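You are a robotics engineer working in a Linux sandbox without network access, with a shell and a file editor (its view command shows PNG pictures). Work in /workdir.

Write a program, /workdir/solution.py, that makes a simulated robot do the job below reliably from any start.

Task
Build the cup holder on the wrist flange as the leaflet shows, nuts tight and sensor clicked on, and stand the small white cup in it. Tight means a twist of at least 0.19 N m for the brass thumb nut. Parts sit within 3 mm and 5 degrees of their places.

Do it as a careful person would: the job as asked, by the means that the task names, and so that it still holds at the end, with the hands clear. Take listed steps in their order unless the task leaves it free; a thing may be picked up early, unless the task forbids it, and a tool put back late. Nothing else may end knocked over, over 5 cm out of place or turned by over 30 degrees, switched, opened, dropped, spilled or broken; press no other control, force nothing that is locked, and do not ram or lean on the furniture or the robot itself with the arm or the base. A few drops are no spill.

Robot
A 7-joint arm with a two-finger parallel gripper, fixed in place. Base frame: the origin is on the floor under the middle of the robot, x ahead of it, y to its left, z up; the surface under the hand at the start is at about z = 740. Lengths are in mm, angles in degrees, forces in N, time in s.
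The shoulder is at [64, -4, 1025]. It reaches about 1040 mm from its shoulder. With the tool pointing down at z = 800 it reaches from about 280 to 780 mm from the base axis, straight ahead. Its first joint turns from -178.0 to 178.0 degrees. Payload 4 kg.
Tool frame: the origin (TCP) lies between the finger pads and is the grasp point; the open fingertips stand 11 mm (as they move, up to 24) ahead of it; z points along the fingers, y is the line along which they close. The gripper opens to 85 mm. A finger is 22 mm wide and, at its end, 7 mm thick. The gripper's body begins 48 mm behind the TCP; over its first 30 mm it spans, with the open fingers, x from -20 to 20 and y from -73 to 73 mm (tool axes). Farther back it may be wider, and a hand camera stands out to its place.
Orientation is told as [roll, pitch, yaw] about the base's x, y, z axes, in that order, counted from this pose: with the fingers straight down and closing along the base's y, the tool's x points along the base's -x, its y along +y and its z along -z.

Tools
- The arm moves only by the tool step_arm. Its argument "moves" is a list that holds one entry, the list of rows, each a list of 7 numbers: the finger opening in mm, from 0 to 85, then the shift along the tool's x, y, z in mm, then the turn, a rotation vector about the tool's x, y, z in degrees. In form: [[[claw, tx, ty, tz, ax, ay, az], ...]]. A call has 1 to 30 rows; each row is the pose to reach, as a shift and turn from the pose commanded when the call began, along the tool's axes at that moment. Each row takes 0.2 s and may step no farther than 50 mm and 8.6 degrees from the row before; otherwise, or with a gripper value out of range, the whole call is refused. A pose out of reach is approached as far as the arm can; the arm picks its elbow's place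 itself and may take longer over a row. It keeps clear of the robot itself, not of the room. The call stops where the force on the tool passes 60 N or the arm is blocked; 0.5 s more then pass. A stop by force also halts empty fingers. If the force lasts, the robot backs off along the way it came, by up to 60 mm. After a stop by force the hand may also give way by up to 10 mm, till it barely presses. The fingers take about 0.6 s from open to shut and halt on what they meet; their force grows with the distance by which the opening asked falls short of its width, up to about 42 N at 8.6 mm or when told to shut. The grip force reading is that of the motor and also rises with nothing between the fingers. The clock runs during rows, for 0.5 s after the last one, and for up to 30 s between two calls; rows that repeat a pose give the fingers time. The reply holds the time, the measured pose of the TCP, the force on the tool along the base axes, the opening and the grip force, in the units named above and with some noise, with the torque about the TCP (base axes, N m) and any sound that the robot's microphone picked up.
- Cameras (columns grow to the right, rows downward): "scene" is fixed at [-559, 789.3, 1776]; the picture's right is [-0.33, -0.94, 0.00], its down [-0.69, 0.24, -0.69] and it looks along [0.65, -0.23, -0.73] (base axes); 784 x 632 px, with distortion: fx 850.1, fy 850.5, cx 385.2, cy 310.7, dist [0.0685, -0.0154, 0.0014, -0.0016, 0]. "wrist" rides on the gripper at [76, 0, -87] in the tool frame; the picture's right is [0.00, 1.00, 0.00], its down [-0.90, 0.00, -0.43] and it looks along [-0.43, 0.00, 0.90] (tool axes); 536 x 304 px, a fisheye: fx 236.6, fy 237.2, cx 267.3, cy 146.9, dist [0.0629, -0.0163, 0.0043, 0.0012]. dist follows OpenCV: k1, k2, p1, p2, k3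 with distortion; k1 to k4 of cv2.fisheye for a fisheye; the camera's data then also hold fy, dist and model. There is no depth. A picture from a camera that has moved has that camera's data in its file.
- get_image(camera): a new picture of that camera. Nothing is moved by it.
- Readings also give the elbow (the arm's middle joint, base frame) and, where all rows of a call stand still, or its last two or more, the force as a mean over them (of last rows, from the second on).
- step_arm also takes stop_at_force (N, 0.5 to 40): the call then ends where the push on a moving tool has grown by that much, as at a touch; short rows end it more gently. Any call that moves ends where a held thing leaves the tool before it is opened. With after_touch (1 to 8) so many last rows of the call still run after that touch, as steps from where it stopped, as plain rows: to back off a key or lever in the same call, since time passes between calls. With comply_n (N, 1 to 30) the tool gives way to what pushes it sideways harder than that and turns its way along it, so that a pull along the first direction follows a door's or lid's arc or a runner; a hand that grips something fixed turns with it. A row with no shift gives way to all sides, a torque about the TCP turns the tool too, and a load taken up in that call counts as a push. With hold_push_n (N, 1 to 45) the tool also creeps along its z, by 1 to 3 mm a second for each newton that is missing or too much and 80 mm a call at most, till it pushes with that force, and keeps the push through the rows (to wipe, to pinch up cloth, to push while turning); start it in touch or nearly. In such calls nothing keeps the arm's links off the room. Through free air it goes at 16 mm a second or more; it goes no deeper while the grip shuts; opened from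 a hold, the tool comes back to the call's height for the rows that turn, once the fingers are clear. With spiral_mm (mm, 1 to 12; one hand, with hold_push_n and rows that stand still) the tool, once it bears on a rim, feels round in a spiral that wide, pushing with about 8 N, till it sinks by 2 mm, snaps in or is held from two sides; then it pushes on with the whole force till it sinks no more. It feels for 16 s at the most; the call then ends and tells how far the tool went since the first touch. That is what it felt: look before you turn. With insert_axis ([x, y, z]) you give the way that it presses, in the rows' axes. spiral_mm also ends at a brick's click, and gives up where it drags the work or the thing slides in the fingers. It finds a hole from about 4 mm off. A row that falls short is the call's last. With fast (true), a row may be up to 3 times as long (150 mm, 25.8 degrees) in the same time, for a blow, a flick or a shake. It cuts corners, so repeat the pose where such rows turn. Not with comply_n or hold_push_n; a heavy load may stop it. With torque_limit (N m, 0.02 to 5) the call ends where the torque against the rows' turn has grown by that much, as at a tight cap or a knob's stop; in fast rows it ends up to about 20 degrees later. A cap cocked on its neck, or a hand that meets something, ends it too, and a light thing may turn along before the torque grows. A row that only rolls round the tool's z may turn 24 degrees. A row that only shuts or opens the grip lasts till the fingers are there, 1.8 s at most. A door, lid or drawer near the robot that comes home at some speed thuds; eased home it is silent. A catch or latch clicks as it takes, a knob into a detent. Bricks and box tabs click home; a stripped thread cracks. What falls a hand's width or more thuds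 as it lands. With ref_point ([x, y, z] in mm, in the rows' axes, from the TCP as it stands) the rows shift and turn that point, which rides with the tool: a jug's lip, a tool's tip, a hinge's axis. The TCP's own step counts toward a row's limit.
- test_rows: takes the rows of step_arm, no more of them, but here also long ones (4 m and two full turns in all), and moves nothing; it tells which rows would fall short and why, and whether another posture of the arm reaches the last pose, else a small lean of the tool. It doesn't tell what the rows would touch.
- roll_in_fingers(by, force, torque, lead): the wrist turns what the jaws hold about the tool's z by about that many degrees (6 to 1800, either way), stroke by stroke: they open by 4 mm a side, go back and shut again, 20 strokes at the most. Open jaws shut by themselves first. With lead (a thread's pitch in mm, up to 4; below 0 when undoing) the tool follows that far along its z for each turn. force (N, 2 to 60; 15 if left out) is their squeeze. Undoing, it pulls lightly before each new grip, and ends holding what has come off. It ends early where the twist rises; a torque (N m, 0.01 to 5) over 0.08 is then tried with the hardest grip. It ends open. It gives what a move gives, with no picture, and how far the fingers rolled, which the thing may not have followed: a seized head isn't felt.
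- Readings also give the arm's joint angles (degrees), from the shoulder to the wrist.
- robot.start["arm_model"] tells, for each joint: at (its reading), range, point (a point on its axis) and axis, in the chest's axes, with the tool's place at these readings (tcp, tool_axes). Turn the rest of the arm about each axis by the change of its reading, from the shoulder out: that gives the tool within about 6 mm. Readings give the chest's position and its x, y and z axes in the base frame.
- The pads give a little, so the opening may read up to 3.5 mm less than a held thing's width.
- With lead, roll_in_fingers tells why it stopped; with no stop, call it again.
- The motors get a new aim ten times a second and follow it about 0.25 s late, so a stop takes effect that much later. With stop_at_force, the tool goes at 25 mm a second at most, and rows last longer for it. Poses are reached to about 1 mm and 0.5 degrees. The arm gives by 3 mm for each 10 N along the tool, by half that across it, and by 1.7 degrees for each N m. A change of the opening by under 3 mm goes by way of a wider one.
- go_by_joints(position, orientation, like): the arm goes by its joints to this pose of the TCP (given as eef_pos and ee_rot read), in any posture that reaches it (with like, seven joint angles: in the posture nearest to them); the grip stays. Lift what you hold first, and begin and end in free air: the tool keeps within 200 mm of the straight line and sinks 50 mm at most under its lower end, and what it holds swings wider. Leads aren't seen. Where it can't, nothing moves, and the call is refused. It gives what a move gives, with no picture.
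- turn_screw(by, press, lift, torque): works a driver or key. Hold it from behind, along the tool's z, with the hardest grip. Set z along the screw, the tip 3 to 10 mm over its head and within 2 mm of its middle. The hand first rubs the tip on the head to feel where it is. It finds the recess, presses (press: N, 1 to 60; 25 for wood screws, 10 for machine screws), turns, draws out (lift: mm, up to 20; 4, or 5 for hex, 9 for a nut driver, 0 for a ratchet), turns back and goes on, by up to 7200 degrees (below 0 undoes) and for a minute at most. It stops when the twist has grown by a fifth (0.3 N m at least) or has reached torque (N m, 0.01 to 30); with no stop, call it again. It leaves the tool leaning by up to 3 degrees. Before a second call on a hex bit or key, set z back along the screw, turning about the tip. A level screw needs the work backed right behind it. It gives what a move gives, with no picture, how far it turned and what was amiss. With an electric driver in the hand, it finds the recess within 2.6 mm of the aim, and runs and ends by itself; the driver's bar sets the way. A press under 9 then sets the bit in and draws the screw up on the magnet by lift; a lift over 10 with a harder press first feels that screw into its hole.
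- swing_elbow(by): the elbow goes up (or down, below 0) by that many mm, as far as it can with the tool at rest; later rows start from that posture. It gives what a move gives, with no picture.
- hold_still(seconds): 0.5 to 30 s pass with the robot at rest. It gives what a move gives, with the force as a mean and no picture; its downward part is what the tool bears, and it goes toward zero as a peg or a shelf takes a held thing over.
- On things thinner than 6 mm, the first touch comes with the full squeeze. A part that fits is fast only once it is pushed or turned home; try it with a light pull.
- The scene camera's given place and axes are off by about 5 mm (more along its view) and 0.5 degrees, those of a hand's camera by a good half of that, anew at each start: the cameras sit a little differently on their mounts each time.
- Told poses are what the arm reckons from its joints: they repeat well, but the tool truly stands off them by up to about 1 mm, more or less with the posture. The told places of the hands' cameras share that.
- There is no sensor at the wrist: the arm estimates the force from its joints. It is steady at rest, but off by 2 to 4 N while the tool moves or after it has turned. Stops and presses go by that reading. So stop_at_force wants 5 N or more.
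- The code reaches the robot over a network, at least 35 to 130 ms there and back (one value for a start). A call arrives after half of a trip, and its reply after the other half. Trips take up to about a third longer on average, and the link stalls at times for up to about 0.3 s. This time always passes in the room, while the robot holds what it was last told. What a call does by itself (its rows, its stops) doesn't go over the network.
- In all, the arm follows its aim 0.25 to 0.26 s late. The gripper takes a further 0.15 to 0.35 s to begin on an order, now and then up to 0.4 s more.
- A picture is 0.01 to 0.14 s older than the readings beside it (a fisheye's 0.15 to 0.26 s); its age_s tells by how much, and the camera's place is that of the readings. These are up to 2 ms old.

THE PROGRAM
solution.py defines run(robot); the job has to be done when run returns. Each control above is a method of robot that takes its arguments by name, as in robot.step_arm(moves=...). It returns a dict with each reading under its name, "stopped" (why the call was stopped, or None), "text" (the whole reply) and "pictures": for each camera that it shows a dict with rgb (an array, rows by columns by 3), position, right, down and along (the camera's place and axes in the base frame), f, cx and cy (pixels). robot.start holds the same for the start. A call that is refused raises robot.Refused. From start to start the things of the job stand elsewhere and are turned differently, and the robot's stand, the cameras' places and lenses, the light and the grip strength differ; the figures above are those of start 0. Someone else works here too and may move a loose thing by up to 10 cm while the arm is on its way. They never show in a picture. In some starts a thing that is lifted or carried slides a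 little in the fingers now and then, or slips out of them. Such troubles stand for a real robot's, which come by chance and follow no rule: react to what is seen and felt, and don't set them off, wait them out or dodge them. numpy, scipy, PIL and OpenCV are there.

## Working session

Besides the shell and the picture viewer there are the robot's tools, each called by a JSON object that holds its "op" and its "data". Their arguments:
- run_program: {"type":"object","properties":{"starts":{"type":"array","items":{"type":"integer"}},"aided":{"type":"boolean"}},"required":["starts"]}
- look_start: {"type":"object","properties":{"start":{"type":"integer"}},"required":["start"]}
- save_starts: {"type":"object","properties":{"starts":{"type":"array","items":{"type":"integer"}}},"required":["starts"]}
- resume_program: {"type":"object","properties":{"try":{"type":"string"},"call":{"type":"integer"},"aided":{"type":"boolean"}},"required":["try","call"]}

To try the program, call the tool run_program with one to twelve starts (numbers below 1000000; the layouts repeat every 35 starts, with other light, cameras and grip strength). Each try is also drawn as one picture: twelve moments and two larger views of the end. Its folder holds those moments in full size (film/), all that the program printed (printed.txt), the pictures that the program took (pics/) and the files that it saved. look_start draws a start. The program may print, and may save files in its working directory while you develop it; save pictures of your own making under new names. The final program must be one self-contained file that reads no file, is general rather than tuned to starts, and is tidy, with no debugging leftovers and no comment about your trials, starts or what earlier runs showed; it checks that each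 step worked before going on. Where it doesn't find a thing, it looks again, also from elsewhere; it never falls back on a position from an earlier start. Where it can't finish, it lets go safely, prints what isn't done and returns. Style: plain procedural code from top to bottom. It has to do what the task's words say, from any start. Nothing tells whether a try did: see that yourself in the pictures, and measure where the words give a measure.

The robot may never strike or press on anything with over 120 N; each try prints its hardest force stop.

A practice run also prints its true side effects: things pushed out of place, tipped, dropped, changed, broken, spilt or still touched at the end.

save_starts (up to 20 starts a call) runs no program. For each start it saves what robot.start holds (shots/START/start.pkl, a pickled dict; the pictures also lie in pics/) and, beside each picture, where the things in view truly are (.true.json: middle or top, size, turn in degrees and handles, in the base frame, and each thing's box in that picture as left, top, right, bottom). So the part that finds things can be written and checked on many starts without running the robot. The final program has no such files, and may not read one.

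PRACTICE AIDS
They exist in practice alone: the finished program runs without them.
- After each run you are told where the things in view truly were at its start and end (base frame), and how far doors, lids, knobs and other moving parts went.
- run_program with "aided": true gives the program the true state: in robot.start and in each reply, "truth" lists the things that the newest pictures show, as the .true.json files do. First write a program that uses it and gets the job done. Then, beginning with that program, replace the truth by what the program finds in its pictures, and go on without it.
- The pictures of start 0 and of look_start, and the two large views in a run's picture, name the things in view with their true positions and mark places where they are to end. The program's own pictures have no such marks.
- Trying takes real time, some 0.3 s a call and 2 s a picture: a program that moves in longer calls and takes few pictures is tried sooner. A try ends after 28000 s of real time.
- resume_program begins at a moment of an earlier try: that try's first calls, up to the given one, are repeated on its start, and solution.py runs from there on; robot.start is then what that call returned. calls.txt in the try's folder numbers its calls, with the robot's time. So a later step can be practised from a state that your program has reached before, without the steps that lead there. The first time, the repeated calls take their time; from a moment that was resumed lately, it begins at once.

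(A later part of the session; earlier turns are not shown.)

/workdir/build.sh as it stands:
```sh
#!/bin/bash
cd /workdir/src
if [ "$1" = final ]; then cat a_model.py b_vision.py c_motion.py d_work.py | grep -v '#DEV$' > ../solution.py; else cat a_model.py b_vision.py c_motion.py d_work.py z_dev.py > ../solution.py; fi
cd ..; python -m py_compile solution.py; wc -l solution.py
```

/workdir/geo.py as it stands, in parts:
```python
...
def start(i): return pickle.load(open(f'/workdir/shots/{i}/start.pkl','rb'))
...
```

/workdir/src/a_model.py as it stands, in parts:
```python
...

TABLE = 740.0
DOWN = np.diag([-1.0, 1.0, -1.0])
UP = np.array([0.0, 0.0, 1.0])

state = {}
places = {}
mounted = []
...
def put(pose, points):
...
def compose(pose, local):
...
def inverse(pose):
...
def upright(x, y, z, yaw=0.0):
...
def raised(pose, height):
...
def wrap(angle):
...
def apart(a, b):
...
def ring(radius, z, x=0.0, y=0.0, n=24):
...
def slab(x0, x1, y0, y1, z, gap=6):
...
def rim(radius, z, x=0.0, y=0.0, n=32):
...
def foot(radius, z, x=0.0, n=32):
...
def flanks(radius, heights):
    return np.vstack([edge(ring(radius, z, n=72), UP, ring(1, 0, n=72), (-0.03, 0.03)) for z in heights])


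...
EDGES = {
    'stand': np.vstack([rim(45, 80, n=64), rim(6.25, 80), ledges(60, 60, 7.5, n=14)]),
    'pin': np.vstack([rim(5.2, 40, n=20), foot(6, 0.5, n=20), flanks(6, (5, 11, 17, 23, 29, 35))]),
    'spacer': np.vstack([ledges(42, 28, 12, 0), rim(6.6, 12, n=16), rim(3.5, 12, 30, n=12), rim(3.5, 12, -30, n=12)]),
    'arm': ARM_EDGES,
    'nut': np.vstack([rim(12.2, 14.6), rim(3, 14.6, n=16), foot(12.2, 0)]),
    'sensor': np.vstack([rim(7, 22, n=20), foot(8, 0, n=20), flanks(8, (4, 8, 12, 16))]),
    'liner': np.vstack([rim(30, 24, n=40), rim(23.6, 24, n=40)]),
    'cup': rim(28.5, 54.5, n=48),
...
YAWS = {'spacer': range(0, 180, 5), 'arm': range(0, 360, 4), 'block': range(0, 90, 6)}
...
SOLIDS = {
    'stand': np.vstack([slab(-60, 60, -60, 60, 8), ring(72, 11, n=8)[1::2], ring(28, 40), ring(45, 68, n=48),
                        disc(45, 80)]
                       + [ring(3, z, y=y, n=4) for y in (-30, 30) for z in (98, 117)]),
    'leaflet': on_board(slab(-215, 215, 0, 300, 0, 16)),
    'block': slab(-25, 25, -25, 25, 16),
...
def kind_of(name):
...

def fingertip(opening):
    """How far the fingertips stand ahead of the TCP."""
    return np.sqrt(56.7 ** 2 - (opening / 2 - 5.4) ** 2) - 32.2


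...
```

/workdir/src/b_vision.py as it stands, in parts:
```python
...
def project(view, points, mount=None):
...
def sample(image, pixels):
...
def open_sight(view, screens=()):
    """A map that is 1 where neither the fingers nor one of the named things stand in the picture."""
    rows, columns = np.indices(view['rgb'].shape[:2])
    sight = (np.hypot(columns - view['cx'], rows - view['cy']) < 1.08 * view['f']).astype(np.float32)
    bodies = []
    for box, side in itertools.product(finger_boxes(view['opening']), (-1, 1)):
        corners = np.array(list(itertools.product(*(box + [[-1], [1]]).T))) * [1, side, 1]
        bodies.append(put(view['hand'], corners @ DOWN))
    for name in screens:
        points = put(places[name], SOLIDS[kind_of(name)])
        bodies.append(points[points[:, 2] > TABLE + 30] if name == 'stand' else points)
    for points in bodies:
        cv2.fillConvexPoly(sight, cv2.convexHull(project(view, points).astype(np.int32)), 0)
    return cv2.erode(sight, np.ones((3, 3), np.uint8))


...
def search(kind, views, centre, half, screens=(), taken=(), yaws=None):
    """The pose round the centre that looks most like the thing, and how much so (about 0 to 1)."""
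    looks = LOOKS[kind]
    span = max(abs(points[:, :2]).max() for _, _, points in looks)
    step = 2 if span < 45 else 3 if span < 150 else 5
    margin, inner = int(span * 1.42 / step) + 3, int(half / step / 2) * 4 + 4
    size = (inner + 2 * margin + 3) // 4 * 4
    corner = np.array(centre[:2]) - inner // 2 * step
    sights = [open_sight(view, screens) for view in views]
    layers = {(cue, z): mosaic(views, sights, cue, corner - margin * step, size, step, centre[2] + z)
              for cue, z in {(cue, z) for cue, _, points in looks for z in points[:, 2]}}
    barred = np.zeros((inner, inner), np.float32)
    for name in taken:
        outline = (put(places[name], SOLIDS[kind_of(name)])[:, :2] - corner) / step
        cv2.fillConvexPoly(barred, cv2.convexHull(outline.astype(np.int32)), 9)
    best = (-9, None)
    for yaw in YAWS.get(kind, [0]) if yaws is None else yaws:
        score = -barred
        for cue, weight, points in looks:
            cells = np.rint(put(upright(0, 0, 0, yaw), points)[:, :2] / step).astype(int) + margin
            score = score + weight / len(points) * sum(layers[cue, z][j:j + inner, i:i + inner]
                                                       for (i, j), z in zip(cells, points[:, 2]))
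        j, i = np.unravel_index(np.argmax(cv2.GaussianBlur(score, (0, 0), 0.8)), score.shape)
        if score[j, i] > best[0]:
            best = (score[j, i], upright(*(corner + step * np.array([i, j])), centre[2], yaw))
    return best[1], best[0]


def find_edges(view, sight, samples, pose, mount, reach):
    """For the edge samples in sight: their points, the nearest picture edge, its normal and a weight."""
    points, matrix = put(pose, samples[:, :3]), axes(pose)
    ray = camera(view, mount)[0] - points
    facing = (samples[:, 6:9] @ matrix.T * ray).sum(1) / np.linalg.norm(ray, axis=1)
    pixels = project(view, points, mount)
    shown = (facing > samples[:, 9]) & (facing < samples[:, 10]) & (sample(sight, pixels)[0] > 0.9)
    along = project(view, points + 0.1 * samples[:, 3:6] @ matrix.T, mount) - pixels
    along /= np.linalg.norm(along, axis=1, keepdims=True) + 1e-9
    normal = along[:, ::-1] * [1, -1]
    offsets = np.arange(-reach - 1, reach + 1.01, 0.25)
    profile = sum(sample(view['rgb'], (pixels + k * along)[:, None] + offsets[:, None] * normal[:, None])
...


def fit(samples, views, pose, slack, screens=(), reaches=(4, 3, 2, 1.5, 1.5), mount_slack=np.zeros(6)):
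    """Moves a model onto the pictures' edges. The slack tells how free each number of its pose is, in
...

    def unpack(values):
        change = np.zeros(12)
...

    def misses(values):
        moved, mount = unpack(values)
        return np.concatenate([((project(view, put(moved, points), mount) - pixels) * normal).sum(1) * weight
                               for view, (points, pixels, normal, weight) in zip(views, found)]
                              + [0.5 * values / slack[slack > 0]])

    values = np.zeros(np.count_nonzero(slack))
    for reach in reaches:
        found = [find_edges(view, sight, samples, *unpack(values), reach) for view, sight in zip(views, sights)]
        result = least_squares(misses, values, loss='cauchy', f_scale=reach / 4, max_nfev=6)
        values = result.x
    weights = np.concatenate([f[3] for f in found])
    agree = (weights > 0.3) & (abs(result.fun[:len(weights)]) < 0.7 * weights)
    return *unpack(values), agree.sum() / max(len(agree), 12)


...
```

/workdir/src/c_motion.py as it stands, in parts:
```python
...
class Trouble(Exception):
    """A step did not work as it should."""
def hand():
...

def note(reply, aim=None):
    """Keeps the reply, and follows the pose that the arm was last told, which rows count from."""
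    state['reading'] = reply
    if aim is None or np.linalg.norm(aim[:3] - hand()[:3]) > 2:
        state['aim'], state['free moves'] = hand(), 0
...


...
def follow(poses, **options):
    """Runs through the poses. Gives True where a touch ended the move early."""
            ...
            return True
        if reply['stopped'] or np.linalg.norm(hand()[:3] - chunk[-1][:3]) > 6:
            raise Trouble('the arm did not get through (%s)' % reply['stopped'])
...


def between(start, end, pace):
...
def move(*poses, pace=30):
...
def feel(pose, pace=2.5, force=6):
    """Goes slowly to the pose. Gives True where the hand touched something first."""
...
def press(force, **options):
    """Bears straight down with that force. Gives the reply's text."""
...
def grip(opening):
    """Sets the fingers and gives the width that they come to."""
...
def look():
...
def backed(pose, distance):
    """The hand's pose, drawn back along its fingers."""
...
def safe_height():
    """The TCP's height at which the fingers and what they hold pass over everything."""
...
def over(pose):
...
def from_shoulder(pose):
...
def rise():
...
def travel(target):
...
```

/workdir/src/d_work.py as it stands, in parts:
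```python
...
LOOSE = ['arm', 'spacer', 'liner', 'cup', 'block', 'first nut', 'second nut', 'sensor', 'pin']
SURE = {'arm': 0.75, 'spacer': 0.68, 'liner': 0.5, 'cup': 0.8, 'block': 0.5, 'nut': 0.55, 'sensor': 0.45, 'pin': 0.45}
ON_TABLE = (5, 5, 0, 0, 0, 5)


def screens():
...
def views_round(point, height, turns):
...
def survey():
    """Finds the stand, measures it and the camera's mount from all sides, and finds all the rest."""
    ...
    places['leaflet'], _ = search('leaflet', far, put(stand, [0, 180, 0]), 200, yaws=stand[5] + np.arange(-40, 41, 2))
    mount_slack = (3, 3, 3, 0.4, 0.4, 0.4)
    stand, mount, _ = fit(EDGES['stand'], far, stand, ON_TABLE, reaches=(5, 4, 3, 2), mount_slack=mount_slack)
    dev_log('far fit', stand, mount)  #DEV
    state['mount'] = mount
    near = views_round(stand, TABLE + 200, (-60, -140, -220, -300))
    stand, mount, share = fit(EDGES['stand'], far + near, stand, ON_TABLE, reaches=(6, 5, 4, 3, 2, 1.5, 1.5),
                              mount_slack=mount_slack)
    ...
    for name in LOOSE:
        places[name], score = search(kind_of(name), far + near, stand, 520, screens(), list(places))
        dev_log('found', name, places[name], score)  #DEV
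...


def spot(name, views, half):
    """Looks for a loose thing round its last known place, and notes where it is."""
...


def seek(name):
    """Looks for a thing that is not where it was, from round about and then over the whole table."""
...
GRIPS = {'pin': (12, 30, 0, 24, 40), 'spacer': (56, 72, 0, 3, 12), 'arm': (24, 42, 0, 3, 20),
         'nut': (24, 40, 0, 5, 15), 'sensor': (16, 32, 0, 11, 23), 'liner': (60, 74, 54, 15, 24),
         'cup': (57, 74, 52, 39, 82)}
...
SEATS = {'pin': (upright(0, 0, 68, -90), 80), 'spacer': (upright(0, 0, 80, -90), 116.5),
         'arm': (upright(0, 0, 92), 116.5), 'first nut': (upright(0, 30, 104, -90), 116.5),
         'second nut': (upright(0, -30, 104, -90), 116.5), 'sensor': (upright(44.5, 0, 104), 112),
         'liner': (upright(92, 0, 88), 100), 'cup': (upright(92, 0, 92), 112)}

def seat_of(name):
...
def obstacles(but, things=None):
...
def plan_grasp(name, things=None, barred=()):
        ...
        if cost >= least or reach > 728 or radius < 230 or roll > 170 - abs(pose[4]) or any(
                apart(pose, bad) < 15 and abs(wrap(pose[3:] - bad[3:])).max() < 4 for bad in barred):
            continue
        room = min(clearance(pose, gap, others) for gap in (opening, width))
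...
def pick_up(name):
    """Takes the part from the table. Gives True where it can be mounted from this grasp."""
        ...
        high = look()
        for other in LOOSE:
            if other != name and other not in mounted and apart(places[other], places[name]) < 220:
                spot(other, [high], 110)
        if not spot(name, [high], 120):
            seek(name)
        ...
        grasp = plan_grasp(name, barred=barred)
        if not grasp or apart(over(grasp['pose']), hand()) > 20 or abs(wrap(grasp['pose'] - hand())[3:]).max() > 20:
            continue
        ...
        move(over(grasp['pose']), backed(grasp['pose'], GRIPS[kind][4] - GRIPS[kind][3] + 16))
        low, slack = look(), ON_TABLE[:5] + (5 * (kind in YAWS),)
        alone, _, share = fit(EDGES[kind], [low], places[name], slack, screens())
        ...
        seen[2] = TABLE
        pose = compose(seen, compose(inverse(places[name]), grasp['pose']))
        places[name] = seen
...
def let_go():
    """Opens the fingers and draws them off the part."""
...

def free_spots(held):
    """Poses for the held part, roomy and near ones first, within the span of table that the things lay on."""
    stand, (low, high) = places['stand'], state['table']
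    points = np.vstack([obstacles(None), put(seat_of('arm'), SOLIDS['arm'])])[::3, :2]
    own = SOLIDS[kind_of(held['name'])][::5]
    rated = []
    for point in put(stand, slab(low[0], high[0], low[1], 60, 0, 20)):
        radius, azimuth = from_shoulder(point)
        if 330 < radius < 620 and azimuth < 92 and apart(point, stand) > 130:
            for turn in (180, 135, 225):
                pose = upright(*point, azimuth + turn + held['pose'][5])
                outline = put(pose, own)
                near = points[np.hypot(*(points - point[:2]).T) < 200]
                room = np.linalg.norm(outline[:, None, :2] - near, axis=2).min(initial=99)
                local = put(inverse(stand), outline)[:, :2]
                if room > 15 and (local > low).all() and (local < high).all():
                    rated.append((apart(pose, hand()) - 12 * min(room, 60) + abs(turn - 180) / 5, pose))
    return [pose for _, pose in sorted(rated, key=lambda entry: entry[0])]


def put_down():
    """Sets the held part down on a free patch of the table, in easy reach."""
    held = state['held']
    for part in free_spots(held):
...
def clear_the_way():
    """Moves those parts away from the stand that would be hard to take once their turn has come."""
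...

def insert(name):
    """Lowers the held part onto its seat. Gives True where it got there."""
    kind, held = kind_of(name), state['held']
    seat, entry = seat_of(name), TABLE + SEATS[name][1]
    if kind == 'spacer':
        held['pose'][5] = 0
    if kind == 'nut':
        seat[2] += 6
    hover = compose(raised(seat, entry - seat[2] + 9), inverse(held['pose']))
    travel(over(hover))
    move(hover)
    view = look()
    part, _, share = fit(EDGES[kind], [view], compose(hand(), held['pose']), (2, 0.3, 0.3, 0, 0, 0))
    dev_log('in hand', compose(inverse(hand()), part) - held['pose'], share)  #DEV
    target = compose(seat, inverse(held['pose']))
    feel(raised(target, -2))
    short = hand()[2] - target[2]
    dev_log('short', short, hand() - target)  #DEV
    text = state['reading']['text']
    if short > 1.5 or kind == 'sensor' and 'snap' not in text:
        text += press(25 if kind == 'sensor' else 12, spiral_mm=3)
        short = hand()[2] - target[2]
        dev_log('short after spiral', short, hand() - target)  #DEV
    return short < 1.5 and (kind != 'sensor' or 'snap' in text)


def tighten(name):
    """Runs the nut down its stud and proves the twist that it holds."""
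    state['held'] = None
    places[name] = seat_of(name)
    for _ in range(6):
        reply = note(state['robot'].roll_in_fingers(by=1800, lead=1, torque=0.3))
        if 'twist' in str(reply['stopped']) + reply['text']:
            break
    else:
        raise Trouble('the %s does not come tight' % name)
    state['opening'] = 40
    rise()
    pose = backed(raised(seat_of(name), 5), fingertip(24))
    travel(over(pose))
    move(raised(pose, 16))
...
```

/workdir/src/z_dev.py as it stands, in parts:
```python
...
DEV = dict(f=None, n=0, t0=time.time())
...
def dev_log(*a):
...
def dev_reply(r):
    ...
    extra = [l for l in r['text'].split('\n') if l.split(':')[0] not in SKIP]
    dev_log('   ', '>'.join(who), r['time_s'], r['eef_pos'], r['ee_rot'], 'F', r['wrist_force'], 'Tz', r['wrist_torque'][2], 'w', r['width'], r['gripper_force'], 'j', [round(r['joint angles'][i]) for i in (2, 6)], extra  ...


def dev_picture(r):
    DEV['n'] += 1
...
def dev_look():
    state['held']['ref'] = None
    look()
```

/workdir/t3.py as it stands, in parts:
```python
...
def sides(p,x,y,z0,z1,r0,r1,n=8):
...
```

```bash
cd /workdir && grep -v '^#     ' runs/016_start0/out.txt | cut -c1-150; grep -h 'truth' runs/014_start0/out.txt | tail -22 | cut -c1-200
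```

```text
# picture 1 wall 84
# stroke 0 (-101.0, 853.0) 0.06
# turn 280.1 280.0 (-110.0, 852.0) Tz 0.07 24.8 [0.3, 0.3, -0.7]
# turn 270.2 270.0 (-120.0, 852.0) Tz -0.05 24.8 [0.2, 2.0, 0.4]
# turn 260.1 260.0 (-130.0, 852.0) Tz -0.11 24.8 [1.8, 3.1, 2.5]
# turn 250.1 250.0 (-140.0, 852.0) Tz 0.02 24.8 [1.3, 1.8, 1.0]
# turn 240.1 240.0 (-150.0, 852.0) Tz 0.02 24.8 [1.7, -0.1, 1.2]
# turn 230.2 230.0 (-160.0, 852.0) Tz 0.03 24.8 [2.9, 0.6, 1.0]
# turn 219.9 220.0 (-171.0, 852.0) Tz -0.06 24.8 [1.2, 0.3, -0.2]
# turn 210.0 210.0 (179.0, 852.0) Tz 0.06 24.8 [2.2, -0.1, 2.0]
# turn 200.1 200.0 (170.0, 852.0) Tz 0.07 24.8 [4.9, 1.1, 1.1]
# turn 189.9 190.0 (159.0, 852.0) Tz 0.0 24.8 [0.9, 1.9, 0.4]
# turn 180.1 180.0 (150.0, 852.0) Tz -0.04 24.8 [3.0, 1.4, 0.6]
# turn 170.3 170.0 (140.0, 852.0) Tz -0.04 24.8 [2.4, 0.8, 1.7]
# turn 160.1 160.0 (130.0, 852.0) Tz -0.11 24.8 [1.8, 1.7, 1.0]
# turn 149.9 150.0 (119.0, 852.0) Tz -0.03 24.8 [2.5, 1.7, 0.2]
# turn 140.2 140.0 (110.0, 852.0) Tz -0.05 24.8 [2.5, 1.1, 0.9]
# turn 129.9 130.0 (99.0, 852.0) Tz 0.05 24.8 [4.6, 1.1, 1.5]
# end (99.0, 852.0)
# stroke 1 (99.0, 852.0) 0.04
# turn 280.3 280.0 (89.0, 852.0) Tz 0.03 24.4 [3.3, 1.3, -0.1]
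# turn 270.2 270.0 (79.0, 852.0) Tz 0.07 24.4 [2.8, 1.8, -3.9]
# turn 260.2 260.0 (69.0, 852.0) Tz 0.1 24.4 [2.6, -0.1, -2.3]
# turn 249.8 250.0 (58.0, 852.0) Tz -0.02 24.4 [2.0, 1.3, -2.8]
# turn 240.0 240.0 (48.0, 852.0) Tz 0.08 24.4 [3.1, 0.7, -6.8]
# turn 230.1 230.0 (38.0, 852.0) Tz -0.05 24.4 [3.9, 1.8, -5.3]
# turn 219.9 220.0 (28.0, 852.0) Tz -0.04 24.4 [1.5, 1.1, -4.5]
# turn 210.2 210.0 (18.0, 852.0) Tz 0.05 24.4 [1.1, -0.3, -4.0]
# turn 199.9 200.0 (8.0, 852.0) Tz 0.02 24.4 [1.8, 0.1, -3.6]
# turn 190.1 190.0 (-2.0, 852.0) Tz -0.11 24.4 [3.9, 0.8, -4.1]
# turn 179.9 180.0 (-12.0, 852.0) Tz 0.12 24.4 [4.3, 1.4, -5.0]
# turn 170.1 170.0 (-22.0, 852.0) Tz 0.06 24.4 [3.8, 0.7, -5.2]
# turn 159.8 160.0 (-33.0, 852.0) Tz 0.05 24.4 [3.1, 1.8, -1.8]
# turn 150.0 150.0 (-42.0, 852.0) Tz 0.02 24.4 [1.2, 0.3, -4.3]
# turn 140.0 140.0 (-52.0, 852.0) Tz 0.02 24.4 [1.9, 1.1, -6.4]
# turn 129.9 130.0 (-63.0, 852.0) Tz -0.04 24.4 [1.8, 0.7, -4.9]
# end (-63.0, 852.0)
# stroke 2 (-63.0, 852.0) 0.08
# turn 280.0 280.0 (-72.0, 852.0) Tz 0.08 24.8 [3.3, 0.8, -0.4]
# turn 270.1 270.0 (-82.0, 852.0) Tz 0.07 24.8 [4.0, 2.1, 2.3]
# turn 260.3 260.0 (-92.0, 852.0) Tz -0.06 24.8 [2.9, 0.8, 1.1]
# turn 249.9 250.0 (-102.0, 852.0) Tz -0.01 24.8 [3.0, 0.9, 0.8]
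# turn 240.3 240.0 (-112.0, 851.0) Tz 0.13 24.8 [4.2, 0.4, 1.3]
# turn 230.3 230.0 (-117.0, 851.0) Tz 0.16 24.4 [2.7, 2.2, -2.8]
# turn 220.4 220.0 (-126.0, 851.0) Tz 0.22 24.0 [2.7, 1.1, -0.7]
# turn 210.3 210.0 (-134.0, 851.0) Tz 0.13 24.0 [2.7, 1.1, -0.5]
# turn 200.5 200.0 (-142.0, 851.0) Tz 0.4 24.4 [1.3, 1.1, -0.1]
# turn 190.3 190.0 (-149.0, 851.0) Tz 0.4 24.4 [2.2, -0.2, 1.2]
# turn 180.0 180.0 (-150.0, 851.0) Tz 0.2 24.8 [1.4, -0.1, 0.8]
# turn 169.9 170.0 (-150.0, 851.0) Tz 0.04 24.4 [3.2, 2.8, 1.2]
# turn 160.5 160.0 (-150.0, 851.0) Tz 0.44 24.4 [2.0, 0.1, 0.8]
# turn 150.2 150.0 (-150.0, 851.0) Tz 0.26 24.8 [1.2, 1.0, 0.6]
# turn 139.9 140.0 (-150.0, 851.0) Tz -0.04 24.4 [2.7, 3.5, 0.3]
# turn 130.4 130.0 (-151.0, 851.0) Tz 0.25 24.4 [1.1, 1.7, 2.3]
# end (-151.0, 851.0)
# stroke 3 (-151.0, 851.0) -0.12
# turn 280.4 280.0 (-151.0, 851.0) Tz 0.33 24.4 [2.6, 2.3, 1.3]
# turn 270.2 270.0 (-151.0, 851.0) Tz 0.32 24.8 [4.3, 0.9, 1.3]
# turn 259.9 260.0 (-151.0, 851.0) Tz 0.01 24.8 [4.6, 3.0, 1.8]
# turn 250.3 250.0 (-151.0, 851.0) Tz 0.49 24.4 [2.7, 0.6, -0.6]
# turn 240.1 240.0 (-152.0, 851.0) Tz 0.27 24.8 [2.6, 0.9, 0.7]
# turn 229.6 230.0 (-152.0, 851.0) Tz 0.07 24.8 [2.9, 1.7, 0.5]
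# turn 220.6 220.0 (-152.0, 851.0) Tz 0.35 24.4 [3.0, -0.2, 0.3]
# turn 210.2 210.0 (-152.0, 851.0) Tz 0.25 24.8 [3.5, 1.7, 1.5]
# turn 199.5 200.0 (-152.0, 851.0) Tz 0.2 24.8 [2.6, 0.6, 1.2]
# turn 190.2 190.0 (-152.0, 851.0) Tz 0.29 24.4 [3.9, 1.2, 1.4]
# turn 179.9 180.0 (-153.0, 851.0) Tz 0.14 24.8 [2.5, -0.8, 2.1]
# turn 169.8 170.0 (-153.0, 851.0) Tz 0.17 24.8 [2.0, 0.4, 0.8]
# turn 160.1 160.0 (-153.0, 851.0) Tz 0.23 24.4 [2.5, 1.3, -0.7]
# turn 150.0 150.0 (-153.0, 851.0) Tz 0.23 24.8 [1.5, 0.7, 0.1]
# turn 139.9 140.0 (-153.0, 851.0) Tz 0.13 24.8 [2.9, -0.3, 0.5]
# turn 130.3 130.0 (-153.0, 851.0) Tz 0.22 24.4 [3.1, 0.7, 1.0]
# end (-153.0, 851.0)
# open (-153.0, 851.0) [-0.04, 0.39, 0.21]
#       truth cup[400, 280, 781]/-135/0 nut[521, 320, 748]/-49/0 sensor[476, 235, 751]/-175/0
#       truth pin[417, 502, 828]/-69/0 plate[417, 503, 826]/135/0 arm[452, 467, 842]/-45/0 liner[363, 361, 752]/-73/0 nut[438, 523, 851]/-151/0 nut[395, 481, 873]/-33/0
#       truth pin[417, 502, 828]/-69/0 plate[417, 503, 826]/135/0 arm[452, 467, 842]/-45/0 liner[363, 361, 752]/-73/0 nut[438, 523, 851]/-151/0 nut[396, 481, 851]/-66/0
#       truth cup[400, 280, 781]/-135/0 sensor[476, 235, 751]/-175/0
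#       truth cup[400, 280, 781]/-135/0 sensor[476, 235, 751]/-175/0
#       truth cup[400, 280, 781]/-135/0 sensor[476, 235, 752]/-175/0
#       truth pin[417, 502, 828]/-69/0 plate[417, 503, 826]/135/0 arm[452, 467, 842]/-45/0 nut[438, 523, 851]/-151/0 nut[396, 481, 851]/-66/0 sensor[449, 471, 872]/-71/0
#       truth pin[417, 502, 828]/-69/0 plate[417, 503, 826]/135/0 arm[452, 467, 842]/-45/0 nut[438, 523, 851]/-151/0 nut[396, 481, 851]/-66/0 sensor[448, 471, 856]/-70/0
#       truth liner[363, 361, 752]/-73/0 cup[400, 280, 781]/-135/0 nut[396, 481, 851]/-66/0
#       truth liner[363, 361, 752]/-73/0 cup[400, 280, 781]/-135/0 nut[396, 481, 851]/-66/0
#       truth liner[363, 361, 752]/-73/0 cup[400, 280, 781]/-135/0 nut[396, 481, 851]/-66/0
#       truth pin[417, 502, 828]/-69/0 plate[417, 503, 826]/135/0 arm[452, 467, 842]/-45/0 liner[483, 437, 861]/1/0 nut[438, 523, 851]/-151/0 nut[396, 481, 851]/-66/0 sensor[448, 471, 856]/-70/0
#       truth liner[515, 320, 752]/-97/0 cup[400, 280, 781]/-135/0
#       truth liner[515, 320, 752]/-97/0 cup[400, 280, 781]/-135/0
#       truth liner[515, 319, 752]/-97/0 cup[400, 280, 781]/-135/0
#       truth pin[417, 502, 828]/-69/0 plate[417, 503, 826]/135/0 arm[452, 467, 842]/-45/0 liner[482, 437, 861]/9/0 nut[438, 523, 851]/-151/0 nut[396, 481, 851]/-66/0 sensor[448, 471, 856]/-70/0
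#       truth pin[417, 502, 828]/-69/0 plate[417, 503, 826]/135/0 arm[452, 467, 842]/-45/0 liner[482, 437, 838]/9/0 nut[438, 523, 851]/-151/0 nut[396, 481, 851]/-66/0 sensor[448, 471, 856]/-70/0
#       truth cup[400, 280, 781]/-135/0
#       truth cup[400, 280, 781]/-135/0
#       truth cup[400, 280, 781]/-135/0
#       truth pin[417, 502, 828]/-69/0 plate[417, 503, 826]/135/0 arm[452, 467, 842]/-45/0 liner[482, 437, 838]/9/0 cup[483, 437, 901]/-45/0 nut[438, 523, 851]/-151/0 nut[396, 481, 851]/-66/0 sensor[4
#       truth pin[417, 502, 828]/-69/0 plate[417, 503, 826]/135/0 arm[452, 467, 842]/-45/0 liner[482, 437, 838]/9/0 cup[482, 437, 870]/-45/0 nut[438, 523, 851]/-151/0 nut[396, 481, 851]/-66/0 sensor[4
```

```bash
cd /workdir && cp -r src src_v1 && python - <<'E'
import re
def sub(path, old, new, count=1):
    s=open(path).read()
    assert old in s, (path, old)
    open(path,'w').write(s.replace(old,new,count))
A,B,C,D,Z=['src/%s.py'%n for n in ('a_model','b_vision','c_motion','d_work','z_dev')]
sub(A,"(-0.03, 0.03)","(-0.045, 0.045)")
sub(A,"np.vstack([rim(5.2, 40, n=20), foot(6, 0.5, n=20), flanks(6, (5, 11, 17, 23, 29, 35))])","np.vstack([rim(4.8, 40, n=20), foot(5.6, 0.5, n=20), flanks(5.9, (5, 11, 17, 23, 29, 35))])")
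sub(A,"np.vstack([rim(12.2, 14.6), rim(3, 14.6, n=16), foot(12.2, 0)])","np.vstack([rim(12.25, 14.6), rim(3, 14.6, n=16), foot(12.25, 4.6)])")
sub(A,"np.vstack([rim(30, 24, n=40), rim(23.6, 24, n=40)])","np.vstack([rim(29.8, 24, n=40), rim(23.5, 24, n=40)])")
sub(B,"""    facing = (samples[:, 6:9] @ matrix.T * ray).sum(1) / np.linalg.norm(ray, axis=1)
    pixels = project(view, points, mount)
    shown = (facing > samples[:, 9]) & (facing < samples[:, 10]) & (sample(sight, pixels)[0] > 0.9)
""","""    ray = ray @ matrix / np.linalg.norm(ray, axis=1, keepdims=True)
    across = np.linalg.norm(np.cross(ray, samples[:, 3:6]), axis=1) + 1e-9
    facing = (samples[:, 6:9] * ray).sum(1) / across
    pixels = project(view, points, mount)
    shown = (across > 0.15) & (facing > samples[:, 9]) & (facing < samples[:, 10]) & (sample(sight, pixels)[0] > 0.9)
""")
sub(B,"""    def misses(values):
        moved, mount = unpack(values)
        return np.concatenate([((project(view, put(moved, points), mount) - pixels) * normal).sum(1) * weight
                               for view, (points, pixels, normal, weight) in zip(views, found)]
                              + [0.5 * values / slack[slack > 0]])
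""","""    def misses(values):
        moved, mount = unpack(values)
        return np.concatenate([((project(view, put(moved, points), mount) - pixels) * normal).sum(1) * weight
                               for view, (points, pixels, normal, weight) in zip(views, found)])

    def costs(values):
        scaled = misses(values) / (reach / 4)
        return np.r_[np.sign(scaled) * np.sqrt(np.log1p(scaled ** 2)) * reach / 4, 0.7 * values / slack[slack > 0]]
""")
sub(B,"""        result = least_squares(misses, values, loss='cauchy', f_scale=reach / 4, max_nfev=6)
        values = result.x
""","""        values = least_squares(costs, values, max_nfev=8).x
""")
sub(B,"abs(result.fun[:len(weights)])","abs(misses(values))")
sub(B,"""    for name in taken:
        outline = (put(places[name], SOLIDS[kind_of(name)])[:, :2] - corner) / step
        cv2.fillConvexPoly(barred, cv2.convexHull(outline.astype(np.int32)), 9)
""","""    for points in taken:
        cv2.fillConvexPoly(barred, cv2.convexHull(((points[:, :2] - corner) / step).astype(np.int32)), 9)
""")
sub(B,"        points = put(places[name], SOLIDS[kind_of(name)])\n        bodies","        points = solid(name)\n        bodies")
sub(A,"def fingertip(opening):","def solid(name):\n    return put(places[name], SOLIDS[kind_of(name)])\n\n\ndef fingertip(opening):")
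sub(C,"""def note(reply, aim=None):""","""def near(a, b, distance, angle):
    return np.linalg.norm(a[:3] - b[:3]) < distance and abs(wrap(a[3:] - b[3:])).max() < angle


def note(reply, aim=None):""")
sub(C,"if aim is None or np.linalg.norm(aim[:3] - hand()[:3]) > 2:","if aim is None or not near(aim, hand(), 2, 2):")
sub(C,"if reply['stopped'] or np.linalg.norm(hand()[:3] - chunk[-1][:3]) > 6:","if reply['stopped'] or not near(hand(), chunk[-1], 6, 3):")
sub(Z,"""def dev_picture(r):""","""def dev_truth(r):
    held = state.get('held')
    if not held or not r.get('truth'):
        return ''
    key = {'spacer': 'plate'}.get(kind_of(held['name']), kind_of(held['name']))
    ts = [t for t in r['truth'] if t['name'].endswith(key)]
    if not ts:
        return ''
    t = min(ts, key=lambda t: np.linalg.norm(np.array(t['centre']) - hand()[:3]))
    return 'HELD %s %s tilt %d' % (key, np.round(put(inverse(hand()), t['centre']), 1), t['tilt'])


def dev_picture(r):""")
sub(Z,"r.get('stopped') or '')","r.get('stopped') or '', dev_truth(r))")
E
sed -n 1,40p t16.py
```

```text
from vis import *
D=load('014')
from scipy.optimize import minimize
# size of each circle from several views with free place
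def dims(kind,groups,make,p0):
    p=np.array(p0,float); poses=[upright(*g[1],740) for g in groups]
    for it in range(4):
        F=[]
        for g,pose in zip(groups,poses):
            for n in g[0]:
                v=use(D[n]); sm=make(p); sm=np.c_[sm,np.arange(len(sm))]
                ids=sm.copy(); pts,found,nr,w=find_edges(v,open_sight(v),sm[:,:11],pose,state['mount'],2.5 if it<2 else 1.5)
                idx=[int(np.argmin(abs(sm[:,:3]-q).sum(1))) for q in pts]; F.append((groups.index(g),v,idx,found,nr,w))
        def res(x):
            sm=make(x[:len(p)]); return np.concatenate([((project(v,sm[idx,:3]+[*x[len(p)+2*g:len(p)+2*g+2],740])-f)*nr).sum(1)*w for g,v,idx,f,nr,w in F]+[.05*(x[:len(p)]-p0)])
        r=least_squares(res,np.r_[p,np.concatenate([q[:2] for q in poses])],loss='cauchy',f_scale=.4); p=r.x[:len(p)]; poses=[upright(*r.x[len(p)+2*g:len(p)+2*g+2],740) for g in range(len(groups))]
    print(kind,p,[q[:2] for q in poses],np.median(abs(r.fun)))
far=lambda r,z: edge(ring(r,z,n=32),np.cross(UP,ring(1,0,n=32)),-ring(1,0,n=32),(.05,2))
dims('pin',[([15,16],(255,835.3)),([18,19,20],(210.9,597.6))],lambda p:np.vstack([foot(p[0],40),far(p[1],39),foot(p[2],1),flanks(p[3],(11,17,23,29))]),[5.2,6,6,6])
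dims('nut',[([39,40,41],(294.3,570)),([44,45,46],(520.7,320.5)),([32,33],(318.6,605.4))],lambda p:np.vstack([rim(p[0],p[1]),rim(p[2],p[1],n=16),foot(p[0],p[3])]),[12.2,14.6,3,4.5])
dims('sensor',[([49,50,51],(475.9,235.3))],lambda p:np.vstack([foot(p[0],22),far(p[1],22),foot(p[2],0),flanks(p[3],(4,8,12,16))]),[7,7,8,8])
dims('cup',[([63,64,65],(400,280))],lambda p:np.vstack([rim(p[0],p[1],n=48),foot(p[2],0)]),[28.5,54.5,19])
dims('liner',[([12,13,14],(479.7,391.2)),([54,55,56],(363.7,361.2))],lambda p:np.vstack([rim(p[0],p[1]),rim(p[2],p[1]),foot(p[3],0),foot(p[0],p[4]),rim(p[5],p[6])]),[30,24,23.6,26.5,14,12,3.5])
```

```bash
cd /workdir && grep -n -A14 'held {.name.: .liner' runs/014_start0/out.txt | sed -n 17,62p | cut -c1-330
```

```text
436:# held {'name': 'liner', 'pose': array([  0.36,   0.  , -33.5 ,   0.  ,  -0.  ,   0.  ]), 'width': 59.6, 'opening': 74}
437-#     pick_up>dev_look>look 717.2 [363.7, 361.6, 773.5] [0.0, 0.0, -120.1] F [1.8, 0.9, 0.4] Tz 0.18 w 59.6 19.8 j [-11, 0]  
438-# picture 56 wall 817
439-#       truth liner[363, 361, 752]/-73/0 cup[400, 280, 781]/-135/0 nut[396, 481, 851]/-66/0
440-#     pick_up>move>follow 719.7 [363.6, 361.2, 929.2] [-0.1, 0.0, -120.1] F [0.1, -0.4, -1.0] Tz 0.02 w 59.6 19.9 j [-15, 3]  
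441-#     insert>travel>follow 722.5 [482.3, 436.9, 928.4] [-0.2, 0.0, -45.2] F [0.2, -0.5, -0.7] Tz 0.02 w 59.6 19.6 j [-30, 76]  
442-#     insert>move>follow 723.5 [482.6, 437.2, 882.4] [-0.2, 0.0, -45.3] F [0.8, -0.8, 1.7] Tz 0.06 w 59.6 20.4 j [-29, 75]  
443-#     install>insert>look 724.6 [482.1, 437.3, 882.8] [-0.2, 0.0, -45.3] F [0.6, -1.4, 0.2] Tz 0.1 w 59.6 20.5 j [-29, 75]  
444-# picture 57 wall 824
445-#       truth pin[417, 502, 828]/-69/0 plate[417, 503, 826]/135/0 arm[452, 467, 842]/-45/0 liner[483, 437, 861]/1/0 nut[438, 523, 851]/-151/0 nut[396, 481, 851]/-66/0 sensor[448, 471, 856]/-70/0
446-# in hand [ 0.28  0.45 -0.01  0.   -0.   -0.  ] 0.9333333333333333
447-#     insert>feel>follow 727.2 [480.2, 438.9, 867.3] [-0.1, 0.2, -45.3] F [-0.4, 2.4, 2.9] Tz 0.11 w 59.6 20.0 j [-29, 74] ["stopped in row 9: the force on the tool changed by as much as was asked; the commanded pose now lies on the row's line, as far along as the tool got"] stopped in row 9: the force on the tool changed by
448-# short 5.7999999999999545 [-1.85  1.47  5.8  -0.1   0.2  -0.2 ]
449-#     install>insert>press 735.9 [480.0, 438.5, 863.2] [2.0, -0.3, -44.8] F [0.4, 2.6, 1.6] Tz -0.06 w 59.6 19.3 j [-29, 73] ['the tool went since the first touch: [-0.3, -0.5, -3.9]', 'stopped in row 8: it sank and bears again, or is held from two sides; the commanded pose is now the measured one'] stopped in row 8: it sank
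450-# short after spiral 1.7000000000000455 [-2.05  1.07  1.7   2.   -0.3   0.3 ]
--
475:# held {'name': 'liner', 'pose': array([  0.24,   0.  , -33.5 ,   0.1 ,   0.  ,   0.  ]), 'width': 58.8, 'opening': 74}
476-#     pick_up>dev_look>look 759.4 [515.7, 319.8, 773.5] [-0.1, 0.0, -150.4] F [0.7, -1.2, 3.0] Tz 0.11 w 58.8 16.6 j [-5, -9]  
477-# picture 60 wall 868
478-#       truth liner[515, 319, 752]/-97/0 cup[400, 280, 781]/-135/0
479-#     pick_up>move>follow 761.9 [515.1, 320.0, 928.7] [0.2, -0.2, -150.4] F [1.3, -2.3, 0.0] Tz -0.07 w 58.8 16.2 j [-6, -8]  
480-#     insert>travel>follow 765.8 [481.9, 437.8, 928.4] [-0.1, -0.2, -45.1] F [3.0, -2.6, -0.9] Tz 0.01 w 58.8 16.2 j [-30, 76]  
481-#     insert>move>follow 766.8 [482.0, 437.5, 882.3] [0.0, -0.2, -45.2] F [1.9, -1.1, -0.4] Tz 0.08 w 58.8 16.7 j [-29, 75]  
482-#     install>insert>look 767.9 [482.0, 437.5, 882.2] [-0.1, -0.2, -45.1] F [1.1, -0.9, -1.0] Tz 0.06 w 58.8 16.3 j [-29, 75]  
483-# picture 61 wall 877
484-#       truth pin[417, 502, 828]/-69/0 plate[417, 503, 826]/135/0 arm[452, 467, 842]/-45/0 liner[482, 437, 861]/9/0 nut[438, 523, 851]/-151/0 nut[396, 481, 851]/-66/0 sensor[448, 471, 856]/-70/0
485-# in hand [-0.1   0.62  0.51 -0.   -0.   -0.  ] 0.9090909090909091
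486-#     insert>feel>follow 770.6 [482.2, 437.9, 859.5] [0.0, -0.2, -45.1] F [1.2, -0.5, 2.1] Tz 0.21 w 58.8 16.1 j [-28, 74]  
487-# short -2.0001183172729498 [ 0.02  0.51 -2.    0.1  -0.2   0.  ]
488-#     install>let_go>grip 772.0 [482.2, 437.8, 859.5] [0.0, -0.2, -45.1] F [1.4, -0.8, 0.8] Tz 0.15 w 74.0 0.0 j [-28, 74]  
489-#     rise>move>follow 773.0 [482.5, 437.7, 916.5] [0.0, -0.1, -45.1] F [1.0, -1.0, 0.2] Tz -0.01 w 74.0 0.0 j [-29, 76]  
```

```bash
cd /workdir && python - <<'E'
def sub(path, old, new, count=1):
    s=open(path).read()
    assert old in s, (path, old)
    open(path,'w').write(s.replace(old,new,count))
def span(path, start, end, new):
    s=open(path).read()
    i=s.index(start); j=s.index(end,i) if end else len(s)
    open(path,'w').write(s[:i]+new+s[j:])
A,B,C,D,Z=['src/%s.py'%n for n in ('a_model','b_vision','c_motion','d_work','z_dev')]
sub(D,"""    near = views_round(stand, TABLE + 200, (-60, -140, -220, -300))
    stand, mount, share = fit(EDGES['stand'], far + near,""","""    close = views_round(stand, TABLE + 200, (-60, -140, -220, -300))
    stand, mount, share = fit(EDGES['stand'], far + close,""")
sub(D,"far + near, stand, 520, screens(), list(places))","far + close, stand, 520, screens(), list(map(solid, places)))")
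span(D,"def spot(","def seek(",'''def measure(name, views, pose, **options):
    """Fits an upright thing at its known height. Gives its pose and the share of its edges that agree."""
    kind = kind_of(name)
    pose, _, share = fit(EDGES[kind], views, pose, (5, 5, 0, 0, 0, 5 * (kind in YAWS)), **options)
    return pose, share


def spot(name, views, half, least_share=0.45):
    """Looks for a loose thing round its last known place, and notes where it is."""
    kind, taken = kind_of(name), [solid(other) for other in places if other != name]
    for _ in range(3):
        guess, score = search(kind, views, places[name], half, screens(), taken)
        if score < SURE[kind]:
            dev_log('spot none', name, round(score, 2))  #DEV
            return False
        pose, share = measure(name, views, guess, screens=screens())
        dev_log('spot', name, pose, round(score, 2), round(share, 2), 'moved %.1f' % apart(pose, places[name]))  #DEV
        if share > least_share:
            places[name] = pose
            return True
        taken.append(put(guess, ring(10, 0)))
    return False


''')
sub(D,"ON_TABLE = (5, 5, 0, 0, 0, 5)\n","")
sub(D,"stand, mount, _ = fit(EDGES['stand'], far, stand, ON_TABLE, reaches=(5, 4, 3, 2), mount_slack=mount_slack)","stand, mount, _ = fit(EDGES['stand'], far, stand, slack, reaches=(5, 4, 3, 2), mount_slack=mount_slack)")
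sub(D,"far + close, stand, ON_TABLE,","far + close, stand, slack,")
sub(D,"    mount_slack = (3, 3, 3, 0.4, 0.4, 0.4)\n","    slack, mount_slack = (7, 7, 0, 0, 0, 7), (4, 4, 4, 0.55, 0.55, 0.55)\n")
sub(D,"""        for other in LOOSE:
            if other != name and other not in mounted and apart(places[other], places[name]) < 220:
                spot(other, [high], 110)
""","""        for other in SEATS:
            if other != name and other not in mounted and apart(places[other], places[name]) < 200:
                spot(other, [high], 110, least_share=0.65)
""")
span(D,"        low, slack = look()","        pose = compose(seen,","""        low = look()
        seen, share = measure(name, [low], places[name], screens=screens())
        dev_log('low', seen, share)  #DEV
        if share < 0.3 or apart(seen, places[name]) > 3:
            continue
        seen, _ = measure(name, [high, low], places[name], screens=screens(), reaches=(2, 1.5, 1.5))
        dev_log('both', seen)  #DEV
""")
sub(D,"apart(over(grasp['pose']), hand()) > 20 or abs(wrap(grasp['pose'] - hand())[3:]).max() > 20:","not near(over(grasp['pose']), hand(), 20, 20):")
sub(D,"""any(
                apart(pose, bad) < 15 and abs(wrap(pose[3:] - bad[3:])).max() < 4 for bad in barred):""","""any(
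                near(pose, bad, 15, 4) for bad in barred):""")
sub(D,"'liner': (60, 74, 54, 15, 24)","'liner': (60, 74, 53, 16, 24)")
sub(D,"'liner': (upright(92, 0, 88), 100), 'cup': (upright(92, 0, 92), 112)","'liner': (upright(92, 0, 86), 100), 'cup': (upright(92, 0, 89.5), 110)")
span(D,"def free_spots(","def put_down(",'''def free_spots(held):
    """Poses for the held part, roomy and near ones first, on the span of table that the things lay on."""
    stand, (low, high) = places['stand'], state['table']
    points = np.vstack([obstacles(None), put(seat_of('arm'), SOLIDS['arm'])])[::3, :2]
    own, rated = SOLIDS[kind_of(held['name'])][::5], []
    for point in put(stand, slab(low[0], high[0], low[1], 120, 0, 20)):
        radius, azimuth = from_shoulder(point)
        if not (300 < radius < 660 and azimuth < 95 and apart(point, stand) > 130):
            continue
        around = points[np.hypot(*(points - point[:2]).T) < 200]
        for turn in (0, -45, 45, -90, 90):
            pose = upright(*point, azimuth + 180 + turn + held['pose'][5])
            outline = put(pose, own)
            room = np.linalg.norm(outline[:, None, :2] - around, axis=2).min(initial=99)
            local = put(inverse(stand), outline)[:, :2]
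            overhang = np.maximum(low - local, local - high).max(initial=0)
            if room > 15 and overhang < 25:
                rated.append((apart(pose, hand()) - 12 * min(room, 60) + 15 * overhang + abs(turn) / 3
                              + 8 * max(radius - 600, 0), pose))
    return [pose for _, pose in sorted(rated, key=lambda entry: entry[0])]


''')
span(D,"def insert(",None,'''def insert(name):
    """Lowers the held part onto its seat; a nut as far as the start of the thread."""
    kind, held = kind_of(name), state['held']
    seat, entry = raised(seat_of(name), 6 * (kind == 'nut')), TABLE + SEATS[name][1]
    if kind == 'spacer':
        held['pose'][5] = 0
    hover = compose(raised(seat, entry - seat[2] + 12), inverse(held['pose']))
    travel(over(hover))
    move(hover)
    view, expected = look(), compose(hand(), held['pose'])
    part, _, share = fit(EDGES[kind], [view], expected, (2, 0.3, 0, 0, 0, 0))
    dev_log('in hand x', compose(inverse(expected), part), round(share, 2))  #DEV
    free, _, free_share = fit(EDGES[kind], [view], expected, (2, 0.3, 2, 0, 4, 0), reaches=(8, 6, 4, 3, 2, 1.5, 1.5))  #DEV
    dev_log('in hand free', compose(inverse(expected), free), round(free_share, 2))  #DEV
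    if share < 0.35 or not near(part, expected, 2.5, 3):
        raise Trouble('the %s has shifted in the fingers' % name)
    target = compose(seat, inverse(held['pose']))
    feel(raised(target, -3))
    dev_log('short', hand() - target)  #DEV
    text = state['reading']['text']
    if hand()[2] > target[2] + 1.5 or kind == 'sensor' and 'snap' not in text:
        text += press(25 if kind == 'sensor' else 12, spiral_mm=3)
        dev_log('short after spiral', hand() - target)  #DEV
    if hand()[2] > target[2] + 1.5 or kind == 'sensor' and 'snap' not in text:
        dev_look()  #DEV
        raise Trouble('the %s does not go onto its seat' % name)


def holds_twist(name):
    """Turns the nut on with the hardest grip. Gives True once it bears the twist that is asked."""
    state['opening'] = 40
    pose = backed(raised(seat_of(name), 5), fingertip(24))
    pose[5] = from_shoulder(pose)[1] + 240
    travel(over(pose))
    move(raised(pose, 16))
    feel(pose)
    grip(0)
    twists = []
    while len(twists) < 12 and sum(twist >= TIGHT for twist in twists[-6:]) < 3 or len(twists) < 6:
        follow(between(state['aim'], state['aim'] + upright(0, 0, 0, -10), 9))
        twists.append(state['reading']['wrist_torque'][2])
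    dev_log('twists', twists, dev_yaw())  #DEV
    grip(34)
    return sum(twist >= TIGHT for twist in twists[-6:]) >= 3


def tighten(name):
    """Runs the nut down its stud and pulls it tight."""
    state['held'] = None
    places[name] = seat_of(name)
    for _ in range(8):
        reply = note(state['robot'].roll_in_fingers(by=1800, lead=1, torque=0.3))
        dev_log('rolled', reply['stopped'], dev_yaw())  #DEV
        if reply['stopped'] and holds_twist(name):
            return rise()
    raise Trouble('the %s does not come tight' % name)


def on_seat(name, view):
    kind, seat = kind_of(name), seat_of(name)
    part, share = measure(name, [view], seat)
    score = search(kind, [view], seat, 6, yaws=[seat[5]])[1]
    dev_log('on seat', name, part - seat, round(share, 2), round(score, 2))  #DEV
    return share > 0.45 and score > SURE[kind] / 2 and near(part, seat, 3, 5)


def check_seat(name):
    """Looks whether the part is on its seat, if need be from two more sides."""
    return on_seat(name, look()) or any(on_seat(name, views_round(seat_of(name), safe_height() + 10, [turn])[0])
                                        for turn in (-120, -240))


def install(name):
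    for _ in range(6):
        try:
            if state['held']:
                put_down()
            if not pick_up(name):
                continue
            insert(name)
            tighten(name) if kind_of(name) == 'nut' else let_go()
            places[name] = seat_of(name)
            mounted.append(name)
            if check_seat(name):
                return
            mounted.remove(name)
            places[name][2] = TABLE
            raise Trouble('the %s is not on its seat' % name)
        except Trouble as trouble:
            print('Trying again:', trouble)
            dev_log('TROUBLE', trouble)  #DEV
    raise Trouble('the %s could not be mounted' % name)


def stand_down():
    """Leaves what the hand holds on a free patch, or else straight below, and draws the hand back."""
    for step in (put_down, lambda: feel(raised(state['aim'], -200)), let_go):
        try:
            if state['held']:
                step()
        except Trouble as trouble:
            print('While letting go:', trouble)
    try:
        rise()
    except Trouble as trouble:
        print('While drawing back:', trouble)


def run(robot):
    places.clear()
    mounted.clear()
    scene, model = robot.start['pictures']['scene'], robot.start['arm_model']
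    state.update(robot=robot, opening=85, held=None, mount=np.zeros(6),
                 shoulder=np.add(robot.start['chest position'], model['point'][1]),
                 centre=scene['position'] + scene['along'] * (TABLE - scene['position'][2]) / scene['along'][2])
    note(robot.start)
    try:
        survey()
        for name in SEATS:
            if name in ('pin', 'arm'):
                clear_the_way()
            install(name)
        move(raised(state['aim'], 40))
        print('The cup holder is built and the cup stands in it.')
    except Trouble as trouble:
        print('Stopped:', trouble)
        stand_down()
        print('Not done:', ', '.join(name for name in SEATS if name not in mounted))
''')
sub(A,"TABLE = 740.0\n","TABLE = 740.0\nTIGHT = 0.19\n")
open(Z,'a').write('''

def dev_yaw():
    return [(t['yaw'], t['centre'][2]) for t in state['reading'].get('truth') or [] if 'nut' in t['name'] and apart(t['centre'], hand()) < 10]
''')
sub(Z,"    state['held']['ref'] = None\n","")
E
./build.sh && timeout 580 python t12.py
```

```text
1052 solution.py
0 [ >35 ] pin t29 r78 o30 s695 >55  1s
1   arm t5 r99 o72 s662 >65 nut t0 r8 o40 s565 >70 5s
2 [ >60 ]  2s
3  spa t20 r99 o85 s687 >71  arm t10 r99 o42 s688 >59 2s
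4 [ >72 ]  arm t20 r40 o72 s689 >57 2s
5   arm t29 r99 o42 s669 >61 1s
7 [ >64 ]  arm t10 r99 o72 s683 >95 2s
8   arm t10 r99 o72 s676 >92 1s
9   1s
11   arm t29 r99 o42 s672 >64 1s
12 [ sen t0 r3 o25 s590 >72 ]  3s
13 [ >73 ] pin t5 r51 o30 s687 >65  2s
14   arm t0 r18 o72 s661 >41 nut t0 r4 o40 s549 2s
15  spa t29 r71 o85 s701 >60  arm t10 r99 o72 s698 >39 nut t5 r4 o40 s693 >60 6s
16  pin t20 r43 o30 s658 >66  1s
17 [ >60 ]  3s
18 [ >62 ]  1s
19 [ >61 ]  arm t0 r99 o72 s659 >119 2s
20  pin t9 r31 o30 s672 >64  arm t29 r99 o72 s702 >50 1s
21 [ >60 ] spa t10 r50 o85 s674 >50  arm t29 r99 o72 s690 >32 2s
22 [ >51 ]  arm t29 r99 o42 s703 >83 sen t4 r27 o32 s680 >55 2s
23 [ >81 ]  arm t20 r67 o42 s675 >60 2s
24  pin t20 r75 o30 s692 >56 spa t20 r99 o85 s704 >57  arm t0 r9 o72 s661 >51 2s
25  spa t10 r99 o72 s690 >77  1s
26 [ >50 ]  arm t10 r99 o42 s708 >99 3s
27 [ sen t0 r6 o32 s516 >55 ]  arm t39 r99 o42 s676 >59 nut t10 r19 o40 s663 >59 3s
28 [ >80 sen t-4 r6 o32 s683 >61 ]  arm t20 r75 o72 s683 >52 nut t5 r6 o40 s519 >56 13s
29   0s
30 [ >87 ] pin t20 r99 o30 s708 >78  cup t10 r99 o74 s672 >163 2s
31 [ >67 ] spa t5 r9 o72 s688 >60  lin t10 r8 o74 s710 >61 cup t20 r99 o74 s665 >90 3s
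32 [ sen t0 r5 o32 s560 >65 ]  arm t10 r94 o72 s672 >35 cup t5 r62 o74 s681 >87 3s
33   arm t10 r99 o42 s680 >52 1s
```

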